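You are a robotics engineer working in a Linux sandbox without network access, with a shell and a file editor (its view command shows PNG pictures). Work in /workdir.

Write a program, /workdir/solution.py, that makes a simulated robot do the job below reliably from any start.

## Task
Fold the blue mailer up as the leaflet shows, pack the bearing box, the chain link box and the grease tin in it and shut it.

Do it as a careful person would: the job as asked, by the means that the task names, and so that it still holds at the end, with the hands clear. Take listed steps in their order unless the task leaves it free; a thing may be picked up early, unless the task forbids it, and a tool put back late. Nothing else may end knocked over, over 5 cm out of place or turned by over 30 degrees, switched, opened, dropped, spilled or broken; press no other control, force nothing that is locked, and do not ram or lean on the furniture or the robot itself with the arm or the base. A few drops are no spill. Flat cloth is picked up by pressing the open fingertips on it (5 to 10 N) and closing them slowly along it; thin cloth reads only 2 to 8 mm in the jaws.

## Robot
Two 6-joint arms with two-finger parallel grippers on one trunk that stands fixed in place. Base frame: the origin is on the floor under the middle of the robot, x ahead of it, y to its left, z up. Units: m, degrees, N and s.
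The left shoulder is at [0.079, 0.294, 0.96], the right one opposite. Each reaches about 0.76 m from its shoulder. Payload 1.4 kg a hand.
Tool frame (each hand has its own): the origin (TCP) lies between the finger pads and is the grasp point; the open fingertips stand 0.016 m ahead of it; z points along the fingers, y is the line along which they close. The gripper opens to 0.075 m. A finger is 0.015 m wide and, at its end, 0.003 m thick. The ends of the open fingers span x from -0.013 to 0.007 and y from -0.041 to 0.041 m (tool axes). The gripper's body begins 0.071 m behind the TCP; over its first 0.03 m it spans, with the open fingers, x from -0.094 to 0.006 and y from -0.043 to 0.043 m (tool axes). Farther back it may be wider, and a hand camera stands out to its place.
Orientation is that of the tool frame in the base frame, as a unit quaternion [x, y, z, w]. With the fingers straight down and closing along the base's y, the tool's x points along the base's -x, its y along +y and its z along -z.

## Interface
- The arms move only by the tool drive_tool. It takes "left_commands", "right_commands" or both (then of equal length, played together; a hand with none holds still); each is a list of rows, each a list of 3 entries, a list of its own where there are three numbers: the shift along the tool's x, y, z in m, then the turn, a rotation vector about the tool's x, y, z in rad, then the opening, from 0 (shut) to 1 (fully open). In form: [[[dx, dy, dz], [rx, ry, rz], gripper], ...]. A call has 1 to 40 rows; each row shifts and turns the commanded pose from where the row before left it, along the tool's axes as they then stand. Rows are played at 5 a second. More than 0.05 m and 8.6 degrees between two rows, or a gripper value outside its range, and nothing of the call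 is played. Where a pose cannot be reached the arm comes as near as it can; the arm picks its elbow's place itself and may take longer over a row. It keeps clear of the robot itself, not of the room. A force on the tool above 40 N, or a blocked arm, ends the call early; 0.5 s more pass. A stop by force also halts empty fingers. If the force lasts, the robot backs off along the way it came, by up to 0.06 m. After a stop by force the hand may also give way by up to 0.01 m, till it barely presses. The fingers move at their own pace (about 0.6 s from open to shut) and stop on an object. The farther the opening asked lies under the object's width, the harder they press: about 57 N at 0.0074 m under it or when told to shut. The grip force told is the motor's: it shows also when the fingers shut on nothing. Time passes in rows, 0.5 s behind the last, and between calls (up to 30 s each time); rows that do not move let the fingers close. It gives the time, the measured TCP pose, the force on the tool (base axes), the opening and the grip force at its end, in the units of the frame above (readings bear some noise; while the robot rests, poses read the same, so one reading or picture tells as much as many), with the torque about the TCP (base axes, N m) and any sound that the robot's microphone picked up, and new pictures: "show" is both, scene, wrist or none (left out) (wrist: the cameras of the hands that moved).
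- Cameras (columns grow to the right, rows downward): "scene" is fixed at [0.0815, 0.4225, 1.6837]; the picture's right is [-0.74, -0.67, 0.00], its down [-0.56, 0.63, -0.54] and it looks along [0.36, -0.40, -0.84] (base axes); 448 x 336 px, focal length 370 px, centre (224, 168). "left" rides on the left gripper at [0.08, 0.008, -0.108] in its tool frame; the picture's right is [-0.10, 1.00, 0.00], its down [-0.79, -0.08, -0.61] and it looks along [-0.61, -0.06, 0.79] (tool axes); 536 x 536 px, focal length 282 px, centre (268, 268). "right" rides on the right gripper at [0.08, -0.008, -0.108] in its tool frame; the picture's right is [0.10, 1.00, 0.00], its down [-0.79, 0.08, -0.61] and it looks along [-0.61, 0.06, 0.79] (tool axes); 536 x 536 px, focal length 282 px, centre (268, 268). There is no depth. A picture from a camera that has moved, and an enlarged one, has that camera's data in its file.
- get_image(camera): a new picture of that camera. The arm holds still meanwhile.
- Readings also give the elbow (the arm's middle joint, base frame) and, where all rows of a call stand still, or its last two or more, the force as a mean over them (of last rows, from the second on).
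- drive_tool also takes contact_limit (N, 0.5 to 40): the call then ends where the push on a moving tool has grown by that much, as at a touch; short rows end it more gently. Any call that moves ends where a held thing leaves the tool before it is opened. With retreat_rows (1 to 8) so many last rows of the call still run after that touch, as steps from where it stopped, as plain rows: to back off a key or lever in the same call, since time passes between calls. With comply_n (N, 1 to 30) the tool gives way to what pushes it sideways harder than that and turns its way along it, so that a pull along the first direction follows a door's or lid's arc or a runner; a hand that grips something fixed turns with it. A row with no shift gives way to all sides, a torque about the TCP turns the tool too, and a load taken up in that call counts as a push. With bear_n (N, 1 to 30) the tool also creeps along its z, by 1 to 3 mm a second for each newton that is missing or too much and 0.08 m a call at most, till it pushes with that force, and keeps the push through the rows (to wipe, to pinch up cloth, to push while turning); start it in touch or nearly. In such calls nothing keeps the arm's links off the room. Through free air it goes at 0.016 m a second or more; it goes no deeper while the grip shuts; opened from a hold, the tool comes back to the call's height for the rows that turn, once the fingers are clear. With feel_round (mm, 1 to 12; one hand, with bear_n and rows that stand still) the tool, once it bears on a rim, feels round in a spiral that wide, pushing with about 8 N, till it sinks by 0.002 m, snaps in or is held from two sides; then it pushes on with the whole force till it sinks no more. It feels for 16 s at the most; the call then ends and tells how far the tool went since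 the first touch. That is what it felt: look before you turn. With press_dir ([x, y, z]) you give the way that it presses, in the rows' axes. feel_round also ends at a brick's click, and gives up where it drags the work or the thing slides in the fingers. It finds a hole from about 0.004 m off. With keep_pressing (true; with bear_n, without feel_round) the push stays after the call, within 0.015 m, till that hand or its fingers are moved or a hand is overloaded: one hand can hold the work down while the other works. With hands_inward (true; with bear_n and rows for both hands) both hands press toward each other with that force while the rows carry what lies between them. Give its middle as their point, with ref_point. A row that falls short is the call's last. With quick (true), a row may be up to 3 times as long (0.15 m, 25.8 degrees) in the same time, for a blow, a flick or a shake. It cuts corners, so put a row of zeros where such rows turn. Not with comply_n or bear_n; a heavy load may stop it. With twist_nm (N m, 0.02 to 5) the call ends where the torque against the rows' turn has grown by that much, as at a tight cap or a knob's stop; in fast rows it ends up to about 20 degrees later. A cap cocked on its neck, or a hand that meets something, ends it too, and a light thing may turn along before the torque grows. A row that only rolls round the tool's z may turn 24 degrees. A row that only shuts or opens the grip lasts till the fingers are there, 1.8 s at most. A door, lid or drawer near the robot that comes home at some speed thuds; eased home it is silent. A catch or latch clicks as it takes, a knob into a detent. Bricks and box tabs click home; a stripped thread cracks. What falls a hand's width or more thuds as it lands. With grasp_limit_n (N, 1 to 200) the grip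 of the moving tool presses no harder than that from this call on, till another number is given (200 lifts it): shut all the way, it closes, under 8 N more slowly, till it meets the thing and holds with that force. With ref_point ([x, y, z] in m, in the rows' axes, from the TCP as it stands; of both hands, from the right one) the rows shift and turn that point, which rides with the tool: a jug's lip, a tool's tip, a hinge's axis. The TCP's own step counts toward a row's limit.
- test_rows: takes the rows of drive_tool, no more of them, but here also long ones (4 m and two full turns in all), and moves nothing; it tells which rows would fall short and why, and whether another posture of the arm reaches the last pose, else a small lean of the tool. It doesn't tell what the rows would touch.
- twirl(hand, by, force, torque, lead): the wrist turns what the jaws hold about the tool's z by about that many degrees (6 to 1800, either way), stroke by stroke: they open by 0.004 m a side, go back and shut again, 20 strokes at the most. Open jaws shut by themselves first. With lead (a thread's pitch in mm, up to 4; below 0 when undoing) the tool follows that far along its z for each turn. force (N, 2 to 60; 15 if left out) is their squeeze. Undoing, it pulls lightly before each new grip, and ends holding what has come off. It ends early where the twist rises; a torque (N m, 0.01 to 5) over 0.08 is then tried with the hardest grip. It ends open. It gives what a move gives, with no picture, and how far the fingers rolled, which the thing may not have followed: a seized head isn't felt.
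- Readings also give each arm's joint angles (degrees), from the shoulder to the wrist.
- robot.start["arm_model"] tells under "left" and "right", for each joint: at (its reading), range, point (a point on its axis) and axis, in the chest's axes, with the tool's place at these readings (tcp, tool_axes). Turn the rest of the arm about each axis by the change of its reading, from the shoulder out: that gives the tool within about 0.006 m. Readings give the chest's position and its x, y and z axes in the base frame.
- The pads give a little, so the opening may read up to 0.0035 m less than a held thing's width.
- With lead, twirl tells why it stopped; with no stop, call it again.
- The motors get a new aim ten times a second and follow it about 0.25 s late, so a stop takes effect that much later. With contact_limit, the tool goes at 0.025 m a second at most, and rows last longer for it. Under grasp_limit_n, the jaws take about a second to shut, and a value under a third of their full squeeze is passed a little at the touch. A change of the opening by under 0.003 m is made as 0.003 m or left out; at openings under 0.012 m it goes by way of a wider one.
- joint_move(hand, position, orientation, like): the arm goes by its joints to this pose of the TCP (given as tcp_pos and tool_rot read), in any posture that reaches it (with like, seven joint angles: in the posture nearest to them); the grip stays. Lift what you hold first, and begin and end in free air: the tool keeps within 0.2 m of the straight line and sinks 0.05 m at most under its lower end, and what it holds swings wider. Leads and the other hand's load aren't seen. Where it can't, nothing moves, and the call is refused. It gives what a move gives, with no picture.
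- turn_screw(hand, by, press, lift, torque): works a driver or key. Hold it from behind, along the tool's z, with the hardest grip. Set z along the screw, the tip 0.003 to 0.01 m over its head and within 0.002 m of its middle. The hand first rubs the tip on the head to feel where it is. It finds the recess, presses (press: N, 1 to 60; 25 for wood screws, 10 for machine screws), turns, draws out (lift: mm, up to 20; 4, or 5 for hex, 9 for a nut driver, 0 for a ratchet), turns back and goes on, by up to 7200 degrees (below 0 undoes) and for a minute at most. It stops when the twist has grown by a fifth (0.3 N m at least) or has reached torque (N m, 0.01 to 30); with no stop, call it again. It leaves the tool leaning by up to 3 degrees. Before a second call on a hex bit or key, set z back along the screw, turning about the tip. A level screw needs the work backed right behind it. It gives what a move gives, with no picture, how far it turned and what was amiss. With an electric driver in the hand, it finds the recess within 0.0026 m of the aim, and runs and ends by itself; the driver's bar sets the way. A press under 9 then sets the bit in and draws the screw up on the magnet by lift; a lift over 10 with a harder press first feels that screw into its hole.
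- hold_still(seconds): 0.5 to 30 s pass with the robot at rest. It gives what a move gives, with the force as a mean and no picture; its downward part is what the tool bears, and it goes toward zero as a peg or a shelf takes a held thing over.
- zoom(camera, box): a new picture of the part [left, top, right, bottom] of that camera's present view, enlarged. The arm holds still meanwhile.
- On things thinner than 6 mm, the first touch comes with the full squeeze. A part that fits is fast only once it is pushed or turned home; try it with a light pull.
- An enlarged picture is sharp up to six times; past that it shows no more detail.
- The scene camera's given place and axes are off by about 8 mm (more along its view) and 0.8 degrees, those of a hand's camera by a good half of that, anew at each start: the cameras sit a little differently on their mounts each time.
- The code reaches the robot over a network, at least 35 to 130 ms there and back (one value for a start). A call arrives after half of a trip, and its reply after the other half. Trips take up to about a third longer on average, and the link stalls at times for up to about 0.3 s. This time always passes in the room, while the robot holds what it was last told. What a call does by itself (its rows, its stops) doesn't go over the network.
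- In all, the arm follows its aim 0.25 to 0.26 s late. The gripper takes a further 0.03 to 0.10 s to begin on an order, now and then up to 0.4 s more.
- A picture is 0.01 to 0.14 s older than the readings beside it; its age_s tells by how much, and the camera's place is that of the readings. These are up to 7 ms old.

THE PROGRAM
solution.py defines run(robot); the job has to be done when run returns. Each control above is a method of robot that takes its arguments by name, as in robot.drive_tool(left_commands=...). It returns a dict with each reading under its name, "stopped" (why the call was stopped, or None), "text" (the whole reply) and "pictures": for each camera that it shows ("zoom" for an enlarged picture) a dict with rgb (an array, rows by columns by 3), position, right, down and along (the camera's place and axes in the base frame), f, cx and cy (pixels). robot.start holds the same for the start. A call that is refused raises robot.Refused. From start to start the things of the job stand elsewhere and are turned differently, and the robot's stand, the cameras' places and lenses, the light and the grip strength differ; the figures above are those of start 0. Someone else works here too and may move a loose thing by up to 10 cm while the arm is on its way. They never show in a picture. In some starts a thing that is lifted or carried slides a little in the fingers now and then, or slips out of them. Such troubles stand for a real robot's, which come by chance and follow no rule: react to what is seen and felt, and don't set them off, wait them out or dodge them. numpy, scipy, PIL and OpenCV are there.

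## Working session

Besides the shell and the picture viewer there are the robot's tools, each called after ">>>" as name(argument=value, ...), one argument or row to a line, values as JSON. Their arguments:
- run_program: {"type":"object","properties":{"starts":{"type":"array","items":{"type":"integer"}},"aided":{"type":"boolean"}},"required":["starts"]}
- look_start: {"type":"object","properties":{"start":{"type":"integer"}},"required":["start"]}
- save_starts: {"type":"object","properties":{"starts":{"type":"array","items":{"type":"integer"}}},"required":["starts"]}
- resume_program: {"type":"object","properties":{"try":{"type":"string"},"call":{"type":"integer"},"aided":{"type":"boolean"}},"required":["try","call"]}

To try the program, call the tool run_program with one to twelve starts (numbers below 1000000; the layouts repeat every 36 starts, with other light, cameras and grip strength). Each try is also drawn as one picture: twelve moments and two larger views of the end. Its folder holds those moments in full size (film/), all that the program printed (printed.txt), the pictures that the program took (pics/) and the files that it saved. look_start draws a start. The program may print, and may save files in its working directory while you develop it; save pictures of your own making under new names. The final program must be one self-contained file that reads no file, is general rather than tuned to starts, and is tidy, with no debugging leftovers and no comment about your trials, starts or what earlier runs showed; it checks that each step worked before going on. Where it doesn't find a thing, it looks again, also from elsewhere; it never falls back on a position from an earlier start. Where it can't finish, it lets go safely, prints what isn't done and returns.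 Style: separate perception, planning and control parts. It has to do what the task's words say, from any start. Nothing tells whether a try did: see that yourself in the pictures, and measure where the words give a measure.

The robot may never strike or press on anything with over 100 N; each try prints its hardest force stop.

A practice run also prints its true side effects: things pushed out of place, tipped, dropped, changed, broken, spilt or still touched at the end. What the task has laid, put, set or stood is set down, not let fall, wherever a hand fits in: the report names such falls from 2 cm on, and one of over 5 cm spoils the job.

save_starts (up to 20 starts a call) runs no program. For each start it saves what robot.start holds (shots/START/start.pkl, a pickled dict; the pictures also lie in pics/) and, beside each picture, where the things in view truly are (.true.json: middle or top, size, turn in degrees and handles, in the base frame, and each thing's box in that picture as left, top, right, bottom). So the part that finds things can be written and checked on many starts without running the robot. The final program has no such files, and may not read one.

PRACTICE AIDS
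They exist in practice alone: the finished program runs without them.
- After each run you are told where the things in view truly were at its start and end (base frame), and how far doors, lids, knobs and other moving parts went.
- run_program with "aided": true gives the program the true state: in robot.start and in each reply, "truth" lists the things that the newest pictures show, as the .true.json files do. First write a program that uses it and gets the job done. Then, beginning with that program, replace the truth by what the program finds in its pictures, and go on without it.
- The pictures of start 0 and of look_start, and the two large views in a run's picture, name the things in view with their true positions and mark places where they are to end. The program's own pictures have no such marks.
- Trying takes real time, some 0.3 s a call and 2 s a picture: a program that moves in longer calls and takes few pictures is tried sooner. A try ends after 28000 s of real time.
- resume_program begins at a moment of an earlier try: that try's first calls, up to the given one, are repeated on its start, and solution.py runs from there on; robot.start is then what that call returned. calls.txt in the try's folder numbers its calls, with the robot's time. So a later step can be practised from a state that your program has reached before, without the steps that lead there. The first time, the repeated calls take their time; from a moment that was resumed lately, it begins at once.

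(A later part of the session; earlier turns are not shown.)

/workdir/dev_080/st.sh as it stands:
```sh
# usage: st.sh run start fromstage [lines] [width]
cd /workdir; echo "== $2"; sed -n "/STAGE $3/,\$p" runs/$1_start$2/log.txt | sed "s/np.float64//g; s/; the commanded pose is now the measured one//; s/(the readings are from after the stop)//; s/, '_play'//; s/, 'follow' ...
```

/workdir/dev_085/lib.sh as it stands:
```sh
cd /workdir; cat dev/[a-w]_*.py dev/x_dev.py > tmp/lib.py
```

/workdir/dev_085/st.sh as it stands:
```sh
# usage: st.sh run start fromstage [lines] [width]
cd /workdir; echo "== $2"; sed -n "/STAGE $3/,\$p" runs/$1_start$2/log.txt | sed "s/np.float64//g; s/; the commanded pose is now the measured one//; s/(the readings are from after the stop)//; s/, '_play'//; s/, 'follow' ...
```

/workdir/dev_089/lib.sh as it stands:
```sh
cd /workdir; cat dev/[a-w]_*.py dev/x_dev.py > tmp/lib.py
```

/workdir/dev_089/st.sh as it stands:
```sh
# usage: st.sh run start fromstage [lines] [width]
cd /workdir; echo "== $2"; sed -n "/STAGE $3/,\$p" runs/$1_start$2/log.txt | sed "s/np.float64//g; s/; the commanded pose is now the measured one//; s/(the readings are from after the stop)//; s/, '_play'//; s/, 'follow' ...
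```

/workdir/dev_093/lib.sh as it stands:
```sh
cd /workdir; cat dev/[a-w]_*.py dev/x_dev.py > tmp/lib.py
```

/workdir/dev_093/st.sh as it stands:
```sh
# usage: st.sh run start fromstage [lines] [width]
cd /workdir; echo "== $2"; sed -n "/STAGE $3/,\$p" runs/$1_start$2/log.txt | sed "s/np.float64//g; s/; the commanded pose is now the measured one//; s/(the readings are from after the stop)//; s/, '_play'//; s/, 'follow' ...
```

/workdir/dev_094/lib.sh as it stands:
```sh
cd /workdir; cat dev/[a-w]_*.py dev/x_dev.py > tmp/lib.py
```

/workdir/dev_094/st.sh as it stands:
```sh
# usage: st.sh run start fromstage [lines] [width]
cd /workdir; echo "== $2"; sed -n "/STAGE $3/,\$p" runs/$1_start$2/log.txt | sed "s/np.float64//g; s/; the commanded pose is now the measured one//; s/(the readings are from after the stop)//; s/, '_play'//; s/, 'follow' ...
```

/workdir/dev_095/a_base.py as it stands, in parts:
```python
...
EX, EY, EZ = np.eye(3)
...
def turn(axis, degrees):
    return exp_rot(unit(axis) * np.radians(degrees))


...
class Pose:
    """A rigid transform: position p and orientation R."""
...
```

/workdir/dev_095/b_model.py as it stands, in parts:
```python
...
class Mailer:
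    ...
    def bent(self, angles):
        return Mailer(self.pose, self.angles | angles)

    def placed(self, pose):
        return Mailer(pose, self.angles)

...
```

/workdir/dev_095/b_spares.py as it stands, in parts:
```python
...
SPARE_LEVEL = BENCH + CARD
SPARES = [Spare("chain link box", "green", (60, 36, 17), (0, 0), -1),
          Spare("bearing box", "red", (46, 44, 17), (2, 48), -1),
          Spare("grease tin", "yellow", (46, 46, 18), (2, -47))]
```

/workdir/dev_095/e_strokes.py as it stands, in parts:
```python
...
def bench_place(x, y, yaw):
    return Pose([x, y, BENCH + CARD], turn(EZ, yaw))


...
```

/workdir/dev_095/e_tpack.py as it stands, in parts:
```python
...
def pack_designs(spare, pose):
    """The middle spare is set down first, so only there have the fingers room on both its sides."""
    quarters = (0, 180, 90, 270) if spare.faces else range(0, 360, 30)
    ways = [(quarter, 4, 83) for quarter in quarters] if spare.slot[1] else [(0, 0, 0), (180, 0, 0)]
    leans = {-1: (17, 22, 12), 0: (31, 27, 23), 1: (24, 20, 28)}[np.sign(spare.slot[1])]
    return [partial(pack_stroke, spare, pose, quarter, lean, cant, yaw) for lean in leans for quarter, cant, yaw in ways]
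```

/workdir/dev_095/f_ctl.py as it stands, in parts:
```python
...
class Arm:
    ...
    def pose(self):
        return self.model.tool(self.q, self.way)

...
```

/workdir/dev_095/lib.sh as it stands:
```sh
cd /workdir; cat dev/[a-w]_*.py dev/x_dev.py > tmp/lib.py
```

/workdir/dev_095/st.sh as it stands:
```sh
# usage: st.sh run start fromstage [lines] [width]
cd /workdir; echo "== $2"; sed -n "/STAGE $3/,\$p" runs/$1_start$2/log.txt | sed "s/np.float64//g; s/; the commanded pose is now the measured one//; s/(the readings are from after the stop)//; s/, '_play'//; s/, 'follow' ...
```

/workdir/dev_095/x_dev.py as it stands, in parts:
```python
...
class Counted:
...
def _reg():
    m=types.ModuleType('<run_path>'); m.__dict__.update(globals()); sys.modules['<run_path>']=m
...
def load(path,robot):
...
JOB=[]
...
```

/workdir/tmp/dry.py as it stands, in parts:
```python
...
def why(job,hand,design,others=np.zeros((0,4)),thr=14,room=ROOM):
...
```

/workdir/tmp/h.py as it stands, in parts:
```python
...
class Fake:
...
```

```bash
cd /workdir; cat dev/g_job.py
```

```text
# =============================================================================
# The job
# =============================================================================

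class Worker:
    """What is known of the bench, and the ways to move about, look and hold the mailer."""

    def __init__(self, robot):
        self.body = Body(robot)
        self.arms = self.body.arms
        self.mailer, self.locked = None, {}
        self.rivals = []                # other shapes that the mailer may have till it is seen well
        self.resting = None             # the shape that it should spring to if it were let go
        self.busy = "left", {}          # the hand that worked last, and the creases that it worked on
        self.spares, self.tray = {}, {}
        self.bench = Room()
        self.chance = np.random.default_rng(0)

    # ---- moving about ----

    def room(self, without=None):
        spares = {spare: pose for spare, pose in self.spares.items() if spare is not without}
        return Room(self.bench.front, list(self.tray.values()), spares)

    def space(self, hand):
        shapes = [self.mailer, *self.rivals] if self.mailer else [Mailer(SIDE_PLACE)]
        return Space(np.vstack([shape.cloud() for shape in shapes]), self.arms[other(hand)].spheres(), self.room())

    def go(self, hand, posture, gap=None, rest=4, **more):
        """Takes an arm through free space to a posture."""
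        arm = self.arms[hand]
        if arm.astray:
            self.body.resync(hand)
        route = find_route(arm.model, arm.aim, posture, max(arm.gap, gap or 0.0), self.space(hand), **more)
        self.body.follow({hand: arm.joint_track(route, gap)}, rest=rest)
        if rest > 2:
            arm.learn_lag()

    def let_go(self, hand):
        """Takes the pressure off a hand that holds the mailer, and lifts it."""
        arm = self.arms[hand]
        if arm.hold:
            pose, clasps, arm.hold = arm.goal(), arm.hold.clasps, None
            if clasps:
                rise = max(0.045, BENCH + 0.08 - (pose @ TIP)[2])
                away = [Step(pose, gap=self.body.gap(hand) + 0.008)] * 5 + [Step(pose.shifted(rise * EZ), gap=0.032)]
            else:
                away = [Step(pose.shifted(0.045 * EZ))]
            self.body.move(hand, [Step(pose, force=arm.force / 2), Step(pose), *away], rest=4)

    def park(self, hand):
        self.let_go(hand)
        if not np.allclose(self.arms[hand].aim, PARKED[hand]):
            self.go(hand, PARKED[hand], rest=1)

    def back_off(self, hand):
        """From wherever a stroke was cut short, takes the force off and draws the hand out by the freest way."""
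        arm, space = self.arms[hand], self.space(hand)
        if arm.hold and not arm.astray:
            return self.let_go(hand)
        if arm.force.any() and not arm.astray:
            self.body.move(hand, [Step(arm.goal())] * 3)
        spheres, back = arm_spheres(arm.model, arm.q, arm.gap), -arm.pose().R[:, 2]
        if space.clearance(spheres) < 0.025:
            ways = [0.075 * unit(share * back + (1 - share) * EZ) for share in (0.0, 0.5, 1.0)]
            self.body.withdraw(hand, max(ways, key=lambda way: sum(
                min(0.01, space.clearance(spheres + np.r_[k * way, 0])) for k in np.linspace(0.2, 1, 5))))

    def free_hands(self):
        """Gets both hands clear after a step has been cut short."""
        hands = self.busy[0], other(self.busy[0])
        for hand in hands:
            self.back_off(hand)
        for hand in hands:
            self.body.resync(hand)
        for hand in hands:
            self.park(hand)

    # ---- looking ----

    def unlocked(self, spread):
        spread = {name: 2.5 for name, angle in self.mailer.angles.items() if abs(angle) > 5} | spread
        return {name: width for name, width in spread.items() if name not in self.locked}

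    def sight(self, views, spread):
        """The best fit near the expected shape or a rival; failing that, with wider creases or at another place."""
        seen = max((track_mailer(views, shape, spread) for shape in (self.mailer, *self.rivals)), key=lambda s: s.merit)
        wide = {name: 40 for name in seen.unsure(spread) if spread.get(name, 0) > 6}
        if wide:
            widely = track_mailer(views, self.mailer, spread | wide)
            seen = widely if widely.merit > seen.merit and widely.share() > seen.share() else seen
        if seen.share() < 0.45:
            guess = search_mailer([*views, self.body.look("scene")], self.mailer)
            seen = max(seen, track_mailer(views, guess, spread), key=lambda s: s.merit)
        return seen

    def observe(self, watch=(), mover=None):
        """Fits the mailer to new pictures; while it is in doubt, the mover looks from elsewhere.

        watch: the creases that may have changed, and by about how many degrees."""
        spread, views = self.unlocked(dict(watch)), [self.body.look(hand) for hand in HANDS]
        seen = self.sight(views, spread)
        doubts = seen.unsure(spread)
        doubts += [name for name, width in spread.items() if name not in doubts
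                   and abs(seen.mailer.angles[name] - self.mailer.angles[name]) > 5 + width]
        for _ in range(2):
            if not doubts or mover is None:
                break
            self.rivals.append(seen.mailer)
            posture = viewing_posture(self.arms[mover].model, views[HANDS.index(mover)], mover, seen.mailer,
                                      [name for name in doubts if name != "floor"], self.space(mover), self.chance)
            if posture is not None:
                self.go(mover, posture)
                views.append(self.body.look(mover))
                seen = self.sight(views, spread)
                doubts = seen.unsure(spread)
        if seen.is_lost():
            raise JobFailed("the mailer is not to be seen")
        self.mailer, self.rivals = seen.mailer, []

    def glance(self, hands, watch=()):
        """Brings the mailer up to date if these cameras show it well."""
        spread = self.unlocked(dict.fromkeys(watch, 3))
        seen = track_mailer([self.body.look(hand) for hand in hands], self.mailer, spread)
        if seen.is_lost():
            raise JobFailed("the mailer has moved")
        if "floor" not in seen.unsure(spread):
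            self.mailer = seen.mailer

    # ---- strokes ----

    def plan(self, hand, *groups, others=NO_SPHERES):
        stroke = choose_from_groups(self.arms[hand].model, self.mailer, groups, spaces(self.mailer, self.bench, others))
        if stroke is None:
            raise JobFailed(f"the {hand} hand has no room to work")
        return stroke

    def plan_pair(self, mailer, hand, groups, holds):
        """A stroke of this hand and a hold of the other one that keeps out of its way, or None."""
        work = choose_from_groups(self.arms[hand].model, mailer, groups, spaces(mailer, self.bench))
        if work is None:
            return None
        helper, space_at = self.arms[other(hand)], spaces_beside(mailer, self.bench, work)
        if helper.hold and mailer is self.mailer:
            kept = Stroke(helper.hold.handled, brace=[Step(helper.goal(), helper.gap, bracing(work.push(), -14))])
            kept.rate(helper.model, space_at)
            if kept.merit > 5:
                return work, kept
        hold = choose_from_groups(helper.model, mailer, holds(work.push()), space_at, margin=8)
        return hold and (work, hold)

    def set_up(self, place, hand, groups, holds):
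        """Plans a stroke, has the other hand hold the mailer for it, and returns it.

        If the mailer does not stand well for that, it is first slid to the place, or to a better one near by."""
        place = on_bench(place, self.bench)
        for moves in range(4):
            options = [self.mailer] if is_near(self.mailer.pose, place, 0.035, 12) else []
            options += [self.mailer.placed(pose) for pose in places_around(place)
                        if not is_near(self.mailer.pose, pose, 0.006, 2)]
            best = -np.inf, None, None
            for mailer in [option for option in options if option.pose.p[0] > self.bench.front + 0.04]:
                stays = mailer is self.mailer
                if (stays or self.plan_move(mailer, mailer.pose)) and (pair := self.plan_pair(mailer, hand, groups, holds)):
                    merit = min(stroke.merit for stroke in pair) + (3 + moves) * stays
                    best = max(best, (merit, mailer, pair), key=lambda option: option[0])
                    if merit > 6:
                        break
            _, mailer, pair = best
            if mailer is self.mailer:
                self.hold(other(hand), pair[1])
                return pair[0]
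            if mailer is None:
                break
            self.place(mailer.pose)
        raise JobFailed(f"the {hand} hand has no room to work")

    def prepare(self, hand, stroke, watch=()):
        """Goes to the stroke's beginning, looks again, and fits the stroke to the mailer as it then stands."""
        self.let_go(hand)
        self.go(hand, stroke.postures[0], stroke.steps()[0].gap)
        self.glance([hand], watch)
        return drawn_up(stroke.design, self.mailer)

    def play(self, hand, stroke, *parts):
        """Does these parts of a stroke, or all of them."""
        for name in parts or stroke.parts:
            steps = stroke.parts[name]
            self.body.move(hand, steps, rest={"leave": 4, "approach": 2}.get(name, 1), grasp_limit_n=stroke.grips.get(name, 25))
            if name == "approach":
                self.body.settle(hand)
            self.mailer = self.mailer.bent(next((step.bends for step in steps[::-1] if step.bends), {}))

    def begin(self, hand, stroke, watch):
        stroke = self.prepare(hand, stroke, watch)
        self.busy, self.rivals, self.resting = (hand, watch), [self.mailer], self.mailer
        return stroke

    def perform(self, hand, stroke, watch):
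        self.play(hand, self.begin(hand, stroke, watch))
        self.observe(watch, mover=hand)
        self.resting = None

    def take_hold(self, hand, stroke, watch=()):
        self.play(hand, self.prepare(hand, stroke, watch), *(name for name in stroke.parts if name not in ("brace", "slide", "leave")))
        self.arms[hand].hold = stroke

    def hold(self, hand, stroke):
        if "press" not in stroke.parts:
            return self.body.move(hand, [Step(self.arms[hand].goal(), force=-14 * EZ)])
        self.let_go(hand)
        if sphere_distances(stroke.swept(), self.arms[other(hand)].spheres()).min() < 0.03:
            self.park(other(hand))
        self.take_hold(hand, stroke)

    # ---- moving the mailer ----

    def plan_move(self, mailer, goal):
        """The strokes that slide the mailer to the goal, or None: the right hand's on a wall
        once one is finished, and till then both hands' on flat card."""
        if mailer.is_rolled(-1):
            groups = {"right": side_clasps(-1, force=2, goal=goal) + front_clasps(-1, force=2, goal=goal)}
        else:
            groups = {hand: [press_designs(hand, drag_spots(side_of(hand), mailer), force=8, goal=goal)] for hand in HANDS[::-1]}
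        strokes, taken = {}, NO_SPHERES
        for hand in groups:
            strokes[hand] = choose_from_groups(self.arms[hand].model, mailer, groups[hand], spaces(mailer, self.bench, taken))
            if strokes[hand] is None:
                return None
            taken = strokes[hand].spheres[0]
        return strokes

    def pull(self, hand, spot, goal):
        """The steps by which a pressing hand drags its spot along to the goal; None if it is off the spot or lacks room."""
        arm = self.arms[hand]
        stroke = Stroke(drag=drag_steps(arm.goal(), spot, 8, self.mailer.pose, goal))
        stroke.rate(arm.model, lambda *_: Space(np.zeros((0, 3))))
        if stroke.merit > 0 and np.linalg.norm(arm.goal() @ TIP - self.mailer.pose @ spot) < 0.028:
            return stroke.steps()
        return None

    def drag(self, strokes, goal):
        """Both hands press on the mailer and slide it to the goal."""
        for hand in HANDS:
            self.let_go(hand)
        for hand, stroke in strokes.items():
            self.go(hand, stroke.postures[0], 0.0)
        planned = self.mailer.pose
        self.observe()
        if not is_near(self.mailer.pose, planned, 0.015, 5):
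            return
        for part in ("approach", "press"):
            self.body.move_both({hand: stroke.design(self.mailer).parts[part] for hand, stroke in strokes.items()})
        for _ in range(4):
            pulls = {hand: self.pull(hand, stroke.design.args[1], goal) for hand, stroke in strokes.items()}
            if is_near(self.mailer.pose, goal, 0.004, 1.5) or not all(pulls.values()):
                break
            self.body.move_both(pulls, rest=3)
            self.mailer = self.mailer.placed(goal)
            self.observe()
        for hand, stroke in strokes.items():
            self.arms[hand].hold = stroke
            self.let_go(hand)

    def slide(self, strokes, goal):
        """The right hand takes a wall and slides the mailer to the goal."""
        arm = self.arms["right"]
        self.park("left")
        if not (arm.hold and arm.hold.clasps and arm.hold.handled == strokes["right"].handled):
            self.take_hold("right", strokes["right"])
        self.body.move("right", slide_steps(arm.goal(), self.mailer.pose, goal), rest=4)
        self.mailer = self.mailer.placed(goal)
        self.observe()

    def place(self, goal):
        """Slides the mailer to the goal, in several pulls where one will not do."""
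        for _ in range(7):
            most = min(1.0, 35 / max(self.mailer.pose.gap(goal)[1], 1))
            for share in (1, 0.6, 0.3):
                stop = self.mailer.pose.toward(goal, most * share)
                if strokes := self.plan_move(self.mailer, stop):
                    break
            else:
                raise JobFailed("the hands cannot reach the mailer to slide it")
            (self.slide if self.mailer.is_rolled(-1) else self.drag)(strokes, stop)
            if is_near(self.mailer.pose, goal, 0.01, 3):
                return
        raise JobFailed("the mailer would not slide into place")


def until(done, tries, complaint):
    """Counts the tries of a step till it is done."""
    for count in range(tries + 1):
        if done():
            return
        if count == tries:
            raise JobFailed(complaint)
        yield count


class Job(Worker):
    """The steps of the leaflet, and the packing."""

    TRIES = 6

    def __init__(self, robot):
        super().__init__(robot)
        self.left_to_do = self.steps()

    def steps(self):
        return [
            ("find the blank", self.calibrate),
            *((f"raise the {wall} wall", partial(self.raise_wall, wall)) for wall in WALL_PLACES),
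            *((f"fold in the {HANDS[side < 0]} {wall} ear", partial(self.fold_ear, wall, side)) for wall, side in EAR_PLACES),
            *((f"raise the {HANDS[side < 0]} side wall", partial(self.raise_side, side)) for side in (1, -1)),
            *((f"roll in the {HANDS[side < 0]} side wall", partial(self.close_side, side)) for side in (-1, 1)),
            ("pack the spares", self.pack_all),
            *((f"bend the lid's {HANDS[side < 0]} wing", partial(self.bend_wing, side)) for side in (-1, 1)),
            ("bend the tuck flap", self.bend_tuck),
            ("shut the lid", self.shut_lid)]

    def work(self):
        while self.left_to_do:
            self.attempt(self.left_to_do[0][1])
            self.left_to_do.pop(0)

    def attempt(self, step):
        """Does a step; whenever it fails, frees the hands, looks again and starts it over."""
        for tries in range(self.TRIES):
            try:
                if tries:
                    self.recover()
                return step()
            except JobFailed:
                if tries == self.TRIES - 1:
                    raise

    def past(self, crease, angle):
        return lambda: self.mailer.angles[crease] > angle

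    def recover(self):
        if self.resting:
            self.mailer, self.rivals = self.resting.placed(self.mailer.pose), [self.mailer]
        self.free_hands()
        if self.mailer:
            hand, watch = self.busy
            self.observe(dict.fromkeys(watch, 12), mover=hand)
        self.resting = None

    def find_blank(self):
        """The flat blank's pose; if the first pictures do not show it, the hands look down on the bench."""
        views = [self.body.look(camera) for camera in ("scene", *HANDS)]
        for hand in (*HANDS, None):
            if blank := locate_flat_blank(views, BENCH + CARD):
                return blank
            if hand:
                self.park(other(hand))
                posture = overhead_posture(self.arms[hand].model, hand, SIDE_PLACE.p + 0.06 * EX, self.space(hand))
                if posture is not None:
                    self.go(hand, posture, FULL_GAP)
                views = [self.body.look(camera) for camera in ("scene", hand)]
        raise JobFailed("the blank is not to be seen")

    def calibrate(self):
        """Swings the right arm in from the rack, finds the flat blank, and measures both arms against it."""
        self.mailer, right = None, self.arms["right"]
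        if right.aim[0] < 0:
            self.body.follow({"right": right.joint_track([np.r_[0, right.aim[1:]]])})
        blank = self.find_blank()
        calibration = Calibration({hand: arm.model for hand, arm in self.arms.items()}, blank)
        survey = []
        for hand, count in (("right", 8), ("left", 8), ("right", 1)):
            arm, views = self.arms[hand], []
            self.park(other(hand))
            for posture in survey_postures(arm.model, hand, calibration.blank, count, self.chance):
                self.go(hand, posture, FULL_GAP)
                views.append(self.body.look(hand))
                survey.append((views[-1], arm.model, arm.q.copy(), arm.way.copy()))
                shows = calibration.add(hand, *survey[-1][2:], views[-1])
            if len(views) > 4:
                calibration.add_fingertips(hand, views)
        if not (calibration.is_sound() and shows):
            raise JobFailed("the pictures of the blank do not agree")
        front = find_bench_front([view.taken_from(model.camera(q, way), view.blockers) for view, model, q, way in survey])
        self.mailer, self.bench = Mailer(calibration.blank), Room(front or min(0.345, calibration.blank.p[0] - 0.1))

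    # ---- the front and the back wall ----

    def raise_wall(self, wall):
        """The wall's left ear is lifted off the bench, and the wall is turned up by it; it is bent
        over so far that it springs back to nearly upright."""
        ear, outward, overbend = sided("ear_" + wall, 1), 1 if wall == "back" else -1, 159
        for _ in until(self.past(wall, {"back": 83, "front": 76}[wall]), 8, f"the {wall} wall would not stand up"):
            now, ear_now = self.mailer.angles[wall], self.mailer.angles[ear]
            overbend = min(overbend + 2 * (now > 70), 164)
            spots, watch = [(0, -190), (16, -190)], {wall: 8, ear: 15, sided("ear_" + wall, -1): 12}
            if now < 12 and ear_now < 25:
                groups, spots, watch = [ear_lifts(wall)], [(x, -185) for x in (16 * outward, 0, 16)], {ear: 15}
            elif wall == "front" and now > 35 and ear_now < 22:
                groups = tip_over_plans(14 + 1.5 * (overbend - 159))
            else:
                groups = [designs for top, designs in carry_plans(wall, overbend) if rest_angle(top) > now - 5]
            self.perform("left", self.set_up(WALL_PLACES[wall], "left", groups, press_holds("right", spots)), watch)

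    def fold_ear(self, wall, side):
        ear, hand = sided("ear_" + wall, side), HANDS[side < 0]
        watch = {wall: 4, ear: 15} | ({sided("wing", side): 8} if wall == "back" else {})
        for _ in until(self.past(ear, 80), 4, f"the {ear} would not fold in"):
            down = -np.sign(self.mailer.crease(ear)[1][2])
            groups = [partial(steered_designs, partial(push_stroke, ear, down * lower, 0.044, 166, 0.03, early))
                      for lower, early in ((0.012, 0.004), (0.012, 0.007), (0.012, 0.01), (0.0, 0.01))]
            holds = press_holds(other(hand), [(x, -190 * side) for x in (0, 16)])
            self.perform(hand, self.set_up(EAR_PLACES[wall, side], hand, groups, holds), watch)

    # ---- the side walls ----

    def set_up_side(self, side, groups):
        """The other hand holds the mailer by its own side wall once that is finished, and till then by the floor."""
        if self.mailer.is_rolled(-side):
            holds = partial(side_clasps, -side, force=14)
        else:
            holds = press_holds(HANDS[side > 0], floor_spots(-side))
        return self.set_up(SIDE_PLACE, HANDS[side < 0], groups, holds)

    def raise_side(self, side):
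        outer, inner = curled(side, 0, 0)
        for count in until(self.past(outer, 25), 8, f"the {outer} wall would not rise"):
            lifted = self.mailer.angles[outer] + self.mailer.angles[inner] > 3.2
            groups = side_raises(side) if lifted else side_lifts(side, 2.5 + count // 2 / 2)
            self.perform(HANDS[side < 0], self.set_up_side(side, groups), {outer: 10, inner: 8, sided("ear_back", side): 8})

    def straighten(self, wall, side):
        """Folding the ears leaves their wall leaning out; drawn upright once, it stays so."""
        hand, watch = HANDS[side < 0], dict.fromkeys((wall, sided("ear_" + wall, side)), 6)
        for _ in range(3):
            if self.mailer.angles[wall] > 83.5:
                return
            self.perform(hand, self.set_up_side(side, ear_draws(wall, side)), watch)

    def roll_side(self, side):
        hand = HANDS[side < 0]
        self.raise_side(side)
        if self.locked:
            stroke = self.set_up_side(side, [side_rolls(side)])
        else:
            self.straighten("back", -side)
            self.let_go(other(hand))
            stroke = self.set_up(SIDE_PLACE, hand, [side_rolls(side)], partial(corner_clasps, -side))
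        stroke = self.begin(hand, stroke, [*curled(side, 0, 0), "front", "back", *ears_of(1), *ears_of(-1)])
        self.resting = self.resting.bent(curled(side, 53, 104) | dict.fromkeys(ears_of(side), 87))
        self.play(hand, stroke, "approach", "sweep", "lower")
        if self.arms[hand].sunk() < -0.012:
            raise JobFailed("the inner wall would not go down")
        self.play(hand, stroke, "pinch", "ease", "iron", "relax", "leave")
        self.rivals = [self.resting.placed(self.mailer.pose)]

    def close_side(self, side):
        """Rolls the inner wall down till both its tabs have clicked into the floor."""
        hand, (outer, inner) = HANDS[side < 0], curled(side, 0, 0)
        for _ in until(lambda: self.body.clicks >= 2, 5, f"the tabs of the {inner} wall would not click home"):
            if self.mailer.angles[outer] < 78:
                self.roll_side(side)
            else:
                self.play(hand, self.prepare(hand, self.plan(hand, seat_designs(side), others=self.arms[other(hand)].spheres())))
                self.rivals = [self.resting.placed(self.mailer.pose)] if self.resting else []
            if self.body.clicks < 2:
                self.observe(dict.fromkeys((outer, inner, "front", "back"), 6), mover=hand)
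        self.lock_side(side)

    def lock_side(self, side):
        self.locked |= curled(side, 90, 180) | dict.fromkeys(ears_of(side), 90)
        self.mailer, self.rivals, self.resting = self.mailer.bent({"front": 88, "back": 88} | self.locked), [], None
        self.observe(dict.fromkeys(ears_of(-side), 6))
        self.body.clicks = 0
```

```bash
cd /workdir; sh dev/lib.sh; cat tmp/h.py | head -40; cat > tmp/p1.py <<'E'
from dry import *
import types
lib.log=print
lib._reg()
job,n=pickle.load(open('/workdir/runs/095_start56/s11.pkl','rb'))
job.body.robot=Counted(Fake({})); lib.JOB[:]=[job]
job.mailer=job.mailer.bent({}).placed(bench_place(.362,.121,1))
print(job.bench.front, job.mailer.angles)
P={'chain link box':(.491,-.287,-172),'bearing box':(.504,-.36,-165),'grease tin':(.477,-.215,0)}
job.spares={s:Pose([*P[s.name][:2],SPARE_LEVEL],turn(EZ,P[s.name][2])) for s in SPARES}
job.tray={s:p.p for s,p in job.spares.items()}
sp=SPARES[1]; job.spares[SPARES[0]]=job.mailer.pose@Pose(SPARES[0].slot)
room=job.room(without=sp); print(room.leaflet,room.rack)
for d in pack_designs(sp,job.spares[sp]): why(job,'right',d,room=room)
E
cd tmp; python3 p1.py
```

```text
import sys,pickle,types,json,glob,time
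sys.path.insert(0,'/workdir/tmp')
import lib
from lib import *
np.set_printoptions(precision=4, suppress=True, linewidth=200)
sys.modules['<run_path>']=lib
lib._reg=lambda:None
lib.log=print
lib.dump=lambda *a,**k:None
class Fake:
    Refused=KeyError
    def __init__(s,start): s.start=start
def getjob(p): return lib.load(p,Fake({}))
def start_of(k):
    st=pickle.load(open(f'/workdir/shots/{k}/start.pkl','rb'))
    T={}
    for f in glob.glob(f'/workdir/shots/{k}/pics/*.true.json'): T|={t['name']:t for t in json.load(open(f))['things']}
    return st,T
def loadsee(f):
    V,p,R,A,T,*more=pickle.load(open(f,'rb'))
    views=[View(v[0],Pose(v[1],v[2]),*v[3:]) for v in V]
    g,spread=more or (None,None)
    return views,Mailer(Pose(p,R),A),{TN.get(k,k):t['now'] for k,t in T.items() if 'now' in t},g and Mailer(Pose(g[0],g[1]),g[2]),spread
def draw(views,mailers,out,scale=1):
    ims=[]
    for v in views:
        im=cv2.resize(v.rgb[...,::-1].astype('u1'),None,fx=scale,fy=scale,interpolation=cv2.INTER_CUBIC)
        for M,c in zip(mailers,((0,255,0),(0,255,255))):
            e=EdgeSet(v,v.pose,M); ok=e.support()
            for p,o in zip(e.pixels,ok): cv2.circle(im,(int((p[0]+.5)*scale),int((p[1]+.5)*scale)),1,c if o else (0,0,255),-1)
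        ims.append(np.pad(im,((0,int(536*scale)-im.shape[0]),(0,0),(0,0))))
    cv2.imwrite(out,np.hstack(ims))
0.3290000000000002 {'front': np.float64(88.99513995925103), 'back': np.float64(87.84418972983819), 'lid': 0.0, 'tuck': 0.0, 'ear_back_left': 90, 'ear_front_left': 90, 'outer_left': 90, 'inner_left': 90.0, 'wing_left': np.float64(-1.8695950608351701), 'ear_back_right': 90, 'ear_front_right': 90, 'outer_right': 90, 'inner_right': 90.0, 'wing_right': np.float64(0.41836412158865766)}
0.559 -0.5
pack bearing box 0 24 4 83 | approach0:IK[-7, 75, 21, 94, 96, 119] approach1:IK[-8, 71, 36, 94, 93, 119] grasp0:IK[-8, 72, 40, 93, 92, 119] lift0:IK[-8, 71, 39, 94, 92, 119] lift1:IK[-7, 76, 21, 94, 95, 119] carry0:j2=11 lower1:tucklink0=-6 lower2:tucklink0=-8 lay0:tucklink0=-9 leave6:tucklink0=-7 leave7:j2=13
pack bearing box 180 24 4 83 | carry0:j2=11 lower1:tucklink0=-6 lower2:tucklink0=-8 lay0:tucklink0=-9 leave6:tucklink0=-7 leave7:j2=13
pack bearing box 90 24 4 83 | carry0:j2=11 lower1:tucklink0=-6 lower2:tucklink0=-8 lay0:tucklink0=-9 leave6:tucklink0=-7 leave7:j2=13
pack bearing box 270 24 4 83 | approach0:IK[-12, 51, 64, 74, 63, -124] approach1:IK[-12, 54, 68, 66, 63, -124] grasp0:IK[-12, 56, 70, 62, 63, -124] lift0:IK[-12, 55, 70, 63, 63, -124] lift1:IK[-12, 50, 59, 79, 63, -124] carry0:j2=11 lower1:tucklink0=-6 lower2:tucklink0=-8 lay0:tucklink0=-9 leave6:tucklink0=-7 leave7:j2=13
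pack bearing box 0 20 4 83 | approach0:IK[-9, 62, 43, 94, 91, 119] approach1:IK[-9, 63, 50, 87, 90, 119] grasp0:IK[-9, 65, 52, 83, 90, 119] lift0:IK[-9, 65, 52, 84, 90, 119] lift1:IK[-8, 64, 33, 94, 93, 119] carry0:IK[56, 74, 21, 75, 80, -33] lower0:IK[56, 70, 28, 63, 80, -33] lower1:tucklink0=-8 lower1:j2=10 lower2:tucklink0=-10 lower2:j2=13 leave6:tucklink0=-9 leave6:j2=11 leave7:IK[56, 73, 21, 71, 80, -33]
pack bearing box 180 20 4 83 | carry0:IK[56, 74, 21, 75, 80, -33] lower0:IK[56, 70, 28, 63, 80, -33] lower1:tucklink0=-8 lower1:j2=10 lower2:tucklink0=-10 lower2:j2=13 leave6:tucklink0=-9 leave6:j2=11 leave7:IK[56, 73, 21, 71, 80, -33]
pack bearing box 90 20 4 83 | carry0:IK[56, 74, 21, 75, 80, -33] lower0:IK[56, 70, 28, 63, 80, -33] lower1:tucklink0=-8 lower1:j2=10 lower2:tucklink0=-10 lower2:j2=13 leave6:tucklink0=-9 leave6:j2=11 leave7:IK[56, 73, 21, 71, 80, -33]
pack bearing box 270 20 4 83 | approach0:IK[-11, 48, 68, 69, 66, -122] approach1:IK[-11, 52, 72, 62, 66, -122] grasp0:IK[-11, 54, 74, 58, 66, -122] lift0:IK[-11, 53, 73, 59, 66, -122] lift1:IK[-11, 47, 63, 75, 66, -122] carry0:IK[56, 74, 21, 75, 80, -33] lower0:IK[56, 70, 28, 63, 80, -33] lower1:tucklink0=-8 lower1:j2=10 lower2:tucklink0=-10 lower2:j2=13 leave6:tucklink0=-9 leave6:j2=11 leave7:IK[56, 73, 21, 71, 80, -33]
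pack bearing box 0 28 4 83 | approach0:IK[-7, 83, 21, 94, 96, 119] approach1:IK[-7, 84, 21, 94, 95, 119] grasp0:IK[-7, 85, 21, 94, 95, 119] lift1:IK[-7, 84, 21, 94, 96, 119] lower1:tucklink0=-4 lower2:tucklink0=-7 leave6:tucklink0=-6
pack bearing box 180 28 4 83 | lower1:tucklink0=-4 lower2:tucklink0=-7 leave6:tucklink0=-6
pack bearing box 90 28 4 83 | lower1:tucklink0=-4 lower2:tucklink0=-7 leave6:tucklink0=-6
pack bearing box 270 28 4 83 | approach0:IK[-13, 54, 59, 78, 60, -126] approach1:IK[-14, 57, 64, 71, 60, -126] grasp0:IK[-14, 59, 66, 66, 60, -126] lift0:IK[-14, 58, 65, 68, 60, -126] lift1:IK[-13, 53, 54, 84, 60, -126] lower1:tucklink0=-4 lower2:tucklink0=-7 leave6:tucklink0=-6
```

```bash
cd /workdir; for f in runs/09[345]_start*/log.txt; do echo $f $(grep -E 'plan R (pack|NONE pack)' $f | sed 's/plan R //; s/pack //; s/chain link box/ch/; s/bearing box/be/; s/grease tin/gr/; s/NONE pack_stroke/-/' | tr '\n' '|'); done | cut -c6-260; sh dev/st.sh 095 42 s11 70 180; cat runs/095_start42/stop*.txt | cut -c1-600
```

```text
093_start27/log.txt
093_start28/log.txt
093_start29/log.txt ch 0 31 0 0 m23 |be 0 24 4 83 m10 |gr 60 22 4 83 m6 |
093_start30/log.txt
094_start30/log.txt ch 0 31 0 0 m24 |be 0 24 4 83 m12 |gr 330 22 4 83 m4 |
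094_start31/log.txt ch 0 31 0 0 m24 |be 0 24 4 83 m11 |gr 0 22 4 83 m6 |
094_start32/log.txt ch 180 31 0 0 m23 |be 180 28 4 83 m4 |- |gr 0 17 4 83 m8 |
094_start33/log.txt ch 180 31 0 0 m22 |be 90 24 4 83 m5 |- |gr 0 17 4 83 m8 |
094_start34/log.txt ch 0 31 0 0 m12 |be 0 24 4 83 m12 |gr 0 17 4 83 m12 |
094_start35/log.txt
095_start38/log.txt ch 0 31 0 0 m23 |be 270 28 4 83 m0 |be 0 24 4 83 m8 |- |gr 60 22 4 83 m4 |
095_start42/log.txt ch 180 31 0 0 m23 |be 180 28 4 83 m4 |- |gr 0 17 4 83 m9 |- |gr 0 17 4 83 m8 |
095_start49/log.txt ch 180 31 0 0 m24 |be 270 24 4 83 m4 |gr 30 22 4 83 m1 |gr 0 17 4 83 m8 |
095_start51/log.txt ch 180 31 0 0 m23 |- |be 180 24 4 83 m12 |- |gr 0 22 4 83 m8 |
095_start56/log.txt ch 180 31 0 0 m23 |- |be 180 28 4 83 m2 |- |be 180 28 4 83 m2 |- |- |- |- |- |- |- |- |- |- |- |- |- |be 180 28 4 83 m1 |- |be 180 28 4 83 m1 |- |- |- |- |- |- |- |- |- |- |- |- |- |be 180 28 4 83 m1 |- |be 180 28 4 83 m1 |- |- |- |- |
095_start64/log.txt ch 180 31 0 0 m23 |be 180 24 4 83 m12 |gr 60 22 4 83 m6 |
095_start67/log.txt ch 0 31 0 0 m24 |be 0 24 4 83 m12 |gr 0 22 4 83 m3 |
095_start71/log.txt ch 180 31 0 0 m14 |be 180 24 4 83 m11 |gr 0 17 4 83 m10 |gr 0 17 4 83 m10 |
== 42
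STAGE s11 pack the spares #378 t1004
slide [0.372 0.12 ] 0 clasp outer_right 0.01 34 -1 m18
      #380 back=89 front=89 M=[0.365, 0.128, 0.743] 1 t1
  see#382 [0.368 0.125] 1 s0.88/234 
      #383 innerR=98
  spare#385 ch -
  spare#385 be [ 0.556 -0.097] d[3. 1.] 2
  spare#385 gr [ 0.411 -0.073] d[2. 1.] -0
  spare#387 ch -
  spare#387 be -
  spare#387 gr [ 0.411 -0.076] d[ 2. -2.] -0
  spare#389 ch -
  spare#389 be -
  spare#389 gr [ 0.412 -0.072] d[3. 2.] -0
  spare#391 ch [ 0.481 -0.086] d[ 1. -0.] -0
  spare#391 be [ 0.554 -0.098] d[1. 0.] 1
  spare#391 gr [ 0.409 -0.074] d[ 0. -0.] -0
  spare#393 ch [ 0.482 -0.086] d[ 2. -0.] -1
  spare#393 be [ 0.555 -0.098] d[ 2. -0.] -1
  spare#393 gr [ 0.41  -0.073] d[1. 1.] -0
plan R pack chain link box 180 31 0 0 m23 
  spare#396 ch [ 0.482 -0.086] d[ 2. -0.] -0
      #398 chain link box=[0.478, -0.087, 0.849]
      #399 chain link box=[0.364, 0.122, 0.848]
  see#401 [0.366 0.126] 1 s0.93/351 
      #402 chain link box=[0.365, 0.124, 0.762]
      #403 chain link box=[0.365, 0.123, 0.752]
  spare#406 ch -
  spare#406 be [ 0.556 -0.099] d[ 3. -1.] -2
  spare#406 gr [ 0.411 -0.073] d[2. 1.] -0
plan R pack bearing box 180 28 4 83 m4 
  spare#409 be [ 0.554 -0.099] d[ 1. -1.] -0
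      #411 bearing box=[0.55, -0.1, 0.844]
      #412 bearing box=[0.366, 0.172, 0.843]
  see#414 [0.364 0.127] 0 s0.90/134 
      #415 bearing box=[0.366, 0.172, 0.762]
      #416 bearing box=[0.367, 0.173, 0.752]
  spare#419 ch [0.365 0.127] d[-0.  3.] -1
  spare#419 be -
  spare#419 gr [ 0.41  -0.073] d[1. 1.] -0
plan R NONE pack_stroke 
plan R pack grease tin 0 17 4 83 m9 
      #421 lid=-4 wingR=-6 M=[0.365, 0.13, 0.749] 1 t7
  spare#422 gr [ 0.41  -0.074] d[ 1. -0.] -0
      #423 lid=1 wingR=-0 M=[0.364, 0.14, 0.741] 1 t0 bearing box=[0.368, 0.184, 0.751] chain link box=[0.365, 0.135, 0.751]
FAIL stopped in row 7 (right hand): the force on the tool passed its limit at 57 N  [play, move, _after_stop]
free_hands #423
  see#430 [0.368 0.137] 2 s0.97/182 
  spare#432 ch [0.368 0.134] d[ 3. -1.] -1
  spare#432 be -
  spare#432 gr [ 0.411 -0.074] d[ 2. -2.] -0
plan R NONE pack_stroke 
plan R pack grease tin 0 17 4 83 m8 
  spare#435 gr [ 0.412 -0.073] d[ 3. -1.] -0
      #437 grease tin=[0.406, -0.075, 0.848]
      #438 grease tin=[0.373, 0.083, 0.848]
  see#440 [0.364 0.141] 1 s0.85/223 
      #441 lid=-2 grease tin=[0.378, 0.104, 0.78]
      #442 grease tin=[0.372, 0.095, 0.76]
      #443 grease tin=[0.37, 0.094, 0.752]
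  spare#446 ch [0.368 0.137] d[3. 2.] -0
  spare#446 be [0.368 0.186] d[0. 2.] 1
  spare#446 gr [0.372 0.096] d[2. 2.] 0
  see#447 [0.365 0.142] 1 s0.87/194 
STAGE s12 bend the lids right wing #447 t1185
plan R push wing_right 0.012 0.041 168 0.028 0.004 z[ 0.1 0.8 -0.6] z[ 0.5 0.5 -0.7] m14 
plan L clasp front 0.05 -35 1 m16 
slide [0.398 0.11 ] 0 clasp outer_right 0.01 42 -1 m14
  see#450 [0.366 0.14 ] 1 s0.77/165 
      #453 M=[0.388, 0.118, 0.741] 2 t0 bearing box=[0.39, 0.162, 0.751] chain link box=[0.389, 0.113, 0.751] grease tin=[0.394, 0.072, 0.752]
time_s: 1125.9
left_tcp_pos: [0.2604, 0.441, 1.0249]
left_tool_rot: [-0.304, 0.951, 0.019, 0.05]
left_force: [-0.6, 0.3, -0.8]
left_wrist_torque: [0.0, 0.0, -0.01]
left_finger_gap: 0.0301
left_finger_force: 0.1
left_joint angles: [-34.9, -1.1, 0.0, 94.6, 80.4, 90.4, 0.5]
left_elbow: [0.0721, 0.3091, 1.224]
right_tcp_pos: [0.4075, -0.0679, 0.764]
right_tool_rot: [-0.034, 0.986, -0.017, 0.16]
right_force: [-1.4, -1.0, 4.0]
right_wrist_torque: [0.2, 0.02, 0.05]
right_finger_gap: 0.0658
right_finger_force: 0.0
right_joint angles: [35.4, 40.9, 0.0, 100.0, 24.6, 101.7, 29.9]
right_elbow: [0.217, -0.1881, 1.1589]
right joints allow a turn about the tool's z of: [90.0, -150.0]
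chest position: [-0.0002, -0.0001, 0.9599]
chest axes: [[1.0, 0.0, 0.0001], [0.0, 1.0, 0.0], [-0.0001, 0.0, 1.0]]
stops so far: 1, the hardest at 57 N
stopped in row 7 (right hand): the force on the tool passed its limit at 57 N (the readings are from after the stop); the commanded pose is now the measured one
{'right_commands': 21, 'grasp_limit_n': 10}
```

```bash
cd /workdir; cat > tmp/p1.py <<'E'
from dry import *
lib.log=print
job,n=pickle.load(open('/workdir/runs/095_start42/s11.pkl','rb'))
job.body.robot=Counted(Fake({})); lib.JOB[:]=[job]
job.mailer=job.mailer.bent({}).placed(bench_place(.364,.127,0))
print(job.bench.front)
P={'chain link box':(.482,-.086,-102),'bearing box':(.554,-.098,-95),'grease tin':(.41,-.073,0)}
job.spares={s:Pose([*P[s.name][:2],SPARE_LEVEL],turn(EZ,P[s.name][2])) for s in SPARES}
job.tray={s:p.p for s,p in job.spares.items()}
sp=SPARES[2]
for s in SPARES[:2]: job.spares[s]=job.mailer.pose@Pose(s.slot)
room=job.room(without=sp); print(room.leaflet,room.rack)
for d in pack_designs(sp,job.spares[sp])[:24]:
    if d.args[2] in (0,30,60,90,300,330): why(job,'right',d,room=room)
E
cd tmp; python3 p1.py | cut -c1-330; ls ../runs/095_start42/film; grep -n -E '^ *(42[0-4])' ../runs/095_start42/calls.txt | cut -c1-200
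```

```text
0.3320000000000002
0.6090000000000001 -0.41
pack grease tin 0 17 4 83 | approach0:wing_right[-26,10,-50]=12 approach1:wing_right[-26,10,-50]=14 lower1:tucklink0=7 lower2:tucklink0=5 leave6:tucklink0=6
pack grease tin 30 17 4 83 | approach0:wing_right[-68,10,-50]=3 approach1:wing_right[-68,10,-50]=-3 grasp0:wing_right[-77,28,-88]=-1 lift0:wing_right[-77,28,-88]=-2 lower1:tucklink0=7 lower2:tucklink0=5 leave6:tucklink0=6
pack grease tin 60 17 4 83 | approach1:wing_right[-77,0,-88]=11 grasp0:wing_right[-77,0,-88]=8 lower1:tucklink0=7 lower2:tucklink0=5 leave6:tucklink0=6
pack grease tin 90 17 4 83 | approach1:wing_right[-77,-28,-88]=11 grasp0:wing_right[-77,-28,-88]=7 lower1:tucklink0=7 lower2:tucklink0=5 leave6:tucklink0=6
pack grease tin 300 17 4 83 | grasp0:wing_rightlink0=10 lower1:tucklink0=7 lower2:tucklink0=5 leave6:tucklink0=6
pack grease tin 330 17 4 83 | approach0:wing_right[-5,10,-50]=9 approach1:wing_right[-11,28,-88]=13 grasp0:wing_rightlink0=12 lower1:tucklink0=7 lower2:tucklink0=5 leave6:tucklink0=6
pack grease tin 0 22 4 83 | approach0:wing_right[-46,10,-50]=11 lower1:tucklink0=9 lower2:tucklink0=7 lay0:tucklink0=6 leave6:tucklink0=8
pack grease tin 30 22 4 83 | approach0:wing_right[-68,10,-50]=8 approach1:wing_right[-68,10,-50]=-1 grasp0:wing_right[-77,28,-88]=2 lower1:tucklink0=9 lower2:tucklink0=7 lay0:tucklink0=6 leave6:tucklink0=8
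pack grease tin 60 22 4 83 | lower1:tucklink0=9 lower2:tucklink0=7 lay0:tucklink0=6 leave6:tucklink0=8
pack grease tin 90 22 4 83 | lower1:tucklink0=9 lower2:tucklink0=7 lay0:tucklink0=6 leave6:tucklink0=8
pack grease tin 300 22 4 83 | approach1:wing_right[-11,28,-88]=9 grasp0:wing_rightlink0=-1 lift0:wing_rightlink0=8 lower1:tucklink0=9 lower2:tucklink0=7 lay0:tucklink0=6 leave6:tucklink0=8
pack grease tin 330 22 4 83 | approach0:wing_right[-5,10,-50]=8 grasp0:wing_rightlink0=6 lift0:wing_right[-11,28,-88]=14 lower1:tucklink0=9 lower2:tucklink0=7 lay0:tucklink0=6 leave6:tucklink0=8
00_0s.png
01_44s.png
02_105s.png
03_138s.png
04_222s.png
05_317s.png
06_497s.png
07_701s.png
08_872s.png
09_1023s.png
10_1270s.png
11_1464s.png
420:420 1120.6 s drive_tool
421:421 1123.4 s drive_tool
422:422 1123.5 s get_image
423:423 1125.9 s drive_tool
424:424 1130.5 s drive_tool
```

```bash
cd /workdir; cat dev/b_model.py | sed -n 1,190p
```

```text
# =============================================================================
# The mailer: its own frame has the origin on the middle of the floor's upper
# face, x toward the lid, y to the left and z up.
# =============================================================================

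CARD = 0.003
HALF_DEPTH, HALF_WIDTH, WALL = 0.0564, 0.0933, 0.0628


def in_outline(outline, point):
    return cv2.pointPolygonTest((outline[:, :2] / MM).astype("f4"),
                                (float(point[0] / MM), float(point[1] / MM)), False) >= 0


def outline_samples(outline, spacing):
    """Points along an outline and the outward normals there."""
    for a, b in zip(outline, np.roll(outline, -1, 0)):
        length = np.linalg.norm(b - a)
        if length < 0.006:
            continue
        along = (b - a) / length
        normal = np.cross(along, EZ)
        if in_outline(outline, (a + b) / 2 + normal * 0.5 * MM):
            normal = -normal
        for s in np.linspace(0.002, length - 0.002, max(2, int(length / spacing))):
            yield a + along * s, normal


class Panel:
    """A flat piece of the blank, hinged to its parent; a positive angle folds it up."""

    def __init__(self, parent, hinge, axis, outline):
        self.parent = parent
        self.hinge = np.r_[np.array(hinge) * MM, -CARD / 2]
        self.axis = np.r_[axis, 0.0]
        self.outline = np.c_[np.array(outline, float) * MM, np.zeros(len(outline))]
        hull = ConvexHull(self.outline[:, :2])
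        self.side_middles = np.c_[hull.points[hull.simplices].mean(1), np.zeros(len(hull.simplices))]
        hull = hull.equations
        self.normals = np.vstack([EZ, -EZ, np.c_[hull[:, :2], np.zeros(len(hull))]])
        self.offsets = np.r_[0, CARD, -hull[:, 2]]
        low, high = self.outline.min(0), self.outline.max(0)
        grid = np.mgrid[low[0]:high[0]:0.006, low[1]:high[1]:0.006].reshape(2, -1).T
        self.cloud = np.array([np.r_[p, 0] for p in grid if self.covers(p)]
                              + [p for p, _ in outline_samples(self.outline, 0.005)]) - EZ * CARD / 2

    def covers(self, point):
        return in_outline(self.outline, point)


def _mirrored(points):
    return [(x, -y) for x, y in points]


def _both_sides(half):
    return half + _mirrored(half)[::-1]


def _blank():
    panels = {
        "floor": Panel(None, (0, 0), (1, 0), _both_sides([(-56.4, 93.3), (56.4, 93.3)])),
        "front": Panel("floor", (-56.4, 0), (0, 1), _both_sides(
            [(-108.6, 3), (-111, 8.5), (-119, 11.4), (-119, 90), (-56.4, 90)])),
        "back": Panel("floor", (56.4, 0), (0, -1), _both_sides([(56.4, 90), (119.3, 90)])),
        "lid": Panel("back", (119.3, 0), (0, -1), _both_sides([(119.3, 82.3), (228.6, 82.3)])),
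        "tuck": Panel("lid", (228.6, 0), (0, -1), _both_sides(
            [(228.6, 77.3), (265, 77.3), (273, 75.6), (280, 71), (284.4, 64), (286, 56)])),
    }
    ear = [(59.5, 89.9), (59.5, 138.3), (64, 142.4), (101, 142.4), (115.2, 117), (117, 89.9)]
    sides = [
        ("ear_back", "back", (88, 89.9), ear),
        ("ear_front", "front", (-88, 89.9), [(-x, y) for x, y in ear]),
        ("outer", "floor", (0, 93.3), [(-56.4, 93.3), (-57.8, 98), (-57.8, 156.3),
                                       (57.8, 156.3), (57.8, 98), (56.4, 93.3)]),
        ("top", "outer", (0, 156.3), [(-53.7, 156.3), (-53.7, 163), (53.7, 163), (53.7, 156.3)]),
        ("inner", "top", (0, 163), [(-53.7, 163), (-50.5, 223.8), (50.5, 223.8), (53.7, 163)]),
        ("wing", "lid", (174, 81.6), [(122, 81.6), (123, 89), (127, 99.3), (136, 112.7),
                                      (149.7, 124.5), (168.5, 135.9), (203.4, 135.9), (222, 81.6)]),
    ]
    for side in (1, -1):
        for name, parent, (x, y), outline in sides:
            panels[sided(name, side)] = Panel(
                parent if parent in panels else sided(parent, side), (x, side * y), (side, 0),
                outline if side > 0 else _mirrored(outline))
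    return panels


def sided(name, side):
    return name + ("_left" if side > 0 else "_right")


PANELS = _blank()
SLOTS = [np.array([(sx * x, sy * y, 0) for x, y in ((18, 84.6), (41.6, 84.6), (41.6, 89), (18, 89))]) * MM
         for sx in (1, -1) for sy in (1, -1)]


def crease_of(name):
    """The narrow top of a side wall bends as much as the inner wall does, so they share one angle."""
    return name.replace("top", "inner")


CREASES = [name for name in PANELS if name != "floor" and crease_of(name) == name]


def lineage(name):
    """The creases between the panel and the floor."""
    return [] if name == "floor" else [crease_of(name)] + lineage(PANELS[name].parent)


def carried_by(crease):
    """The panels that move when this crease bends."""
    return [name for name in PANELS if crease in lineage(name)]


def _joined(name, point, normal):
    """Whether the panel goes on into another one at this point of its outline."""
    return any(panel.covers(point + normal * 0.0015) for other, panel in PANELS.items()
               if panel.parent == name or other == PANELS[name].parent)


def _edges(name):
    """Points on the panel's cut edges and on the outside of its creases, and the edges' directions there."""
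    samples = [(p - EZ * depth, np.cross(n, EZ)) for p, n in outline_samples(PANELS[name].outline, 0.005)
               for depth in ((CARD,) if _joined(name, p, n) else (0, CARD))
               if not (abs(p[1]) > 0.22 and 0.016 < abs(p[0]) < 0.044)
               and not (name == "front" and abs(p[1]) < 0.013 and p[0] < -0.1)]
    return np.array([p for p, _ in samples]), np.array([along for _, along in samples])


EDGES = {name: _edges(name) for name in PANELS}
BLUE_FACES = {name: np.array([True, True] + [_joined(name, *side) for side in zip(panel.side_middles, panel.normals[2:])])
              for name, panel in PANELS.items()}


class Mailer:
    """Where the mailer stands, and how far each crease is bent, in degrees."""

    def __init__(self, pose, angles=None):
        self.pose, self.angles = pose, {name: (angles or {}).get(name, 0.0) for name in CREASES}
        self.panels = {"floor": pose}
        for name, panel in list(PANELS.items())[1:]:
            self.panels[name] = self.panels[panel.parent] @ about(panel.hinge, panel.axis, self.angles[crease_of(name)])

    def bent(self, angles):
        return Mailer(self.pose, self.angles | angles)

    def placed(self, pose):
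        return Mailer(pose, self.angles)

    def is_rolled(self, side):
        return bool(self.angles[sided("inner", side)] > 80)

    def opening(self):
        """How many degrees the lid stands above its shut position."""
        return 180 - self.angles["back"] - self.angles["lid"]

    def crease(self, name):
        """A point on the panel's hinge and the hinge's axis, in the base frame."""
        return self.panels[name] @ PANELS[name].hinge, self.panels[name].R @ PANELS[name].axis

    def cloud(self, without=()):
        return np.vstack([self.panels[name] @ panel.cloud for name, panel in PANELS.items() if name not in without])

    def cast(self, origin, rays):
        """How far along each ray the card lies, and whether it shows a blue face there."""
        depth, blue = np.full(len(rays), np.inf), np.zeros(len(rays), bool)
        for name, panel in PANELS.items():
            pose = self.panels[name]
            closing = rays @ pose.R @ panel.normals.T + 1e-12
            crossing = (panel.offsets - panel.normals @ (pose.inverse() @ origin)) / closing
            entry = np.where(closing < 0, crossing, -np.inf)
            near = entry.max(1)
            hit = (near > 0) & (near < np.minimum(depth, np.where(closing > 0, crossing, np.inf).min(1)))
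            depth[hit], blue[hit] = near[hit], BLUE_FACES[name][entry[hit].argmax(1)]
        return depth, blue


def _flat_rim():
    rim = [(p, -n) for slot in SLOTS for p, n in outline_samples(slot, 0.005)]
    for panel in PANELS.values():
        for p, n in outline_samples(panel.outline, 0.005):
            at_tab = abs(p[1]) > 0.22 and 0.016 < abs(p[0]) < 0.044
            if not at_tab and not any(q.covers(p + n * 0.004) for q in PANELS.values()):
                rim.append((p, n))
    return np.array([p for p, _ in rim]), np.array([n for _, n in rim])


FLAT_RIM = _flat_rim()
```

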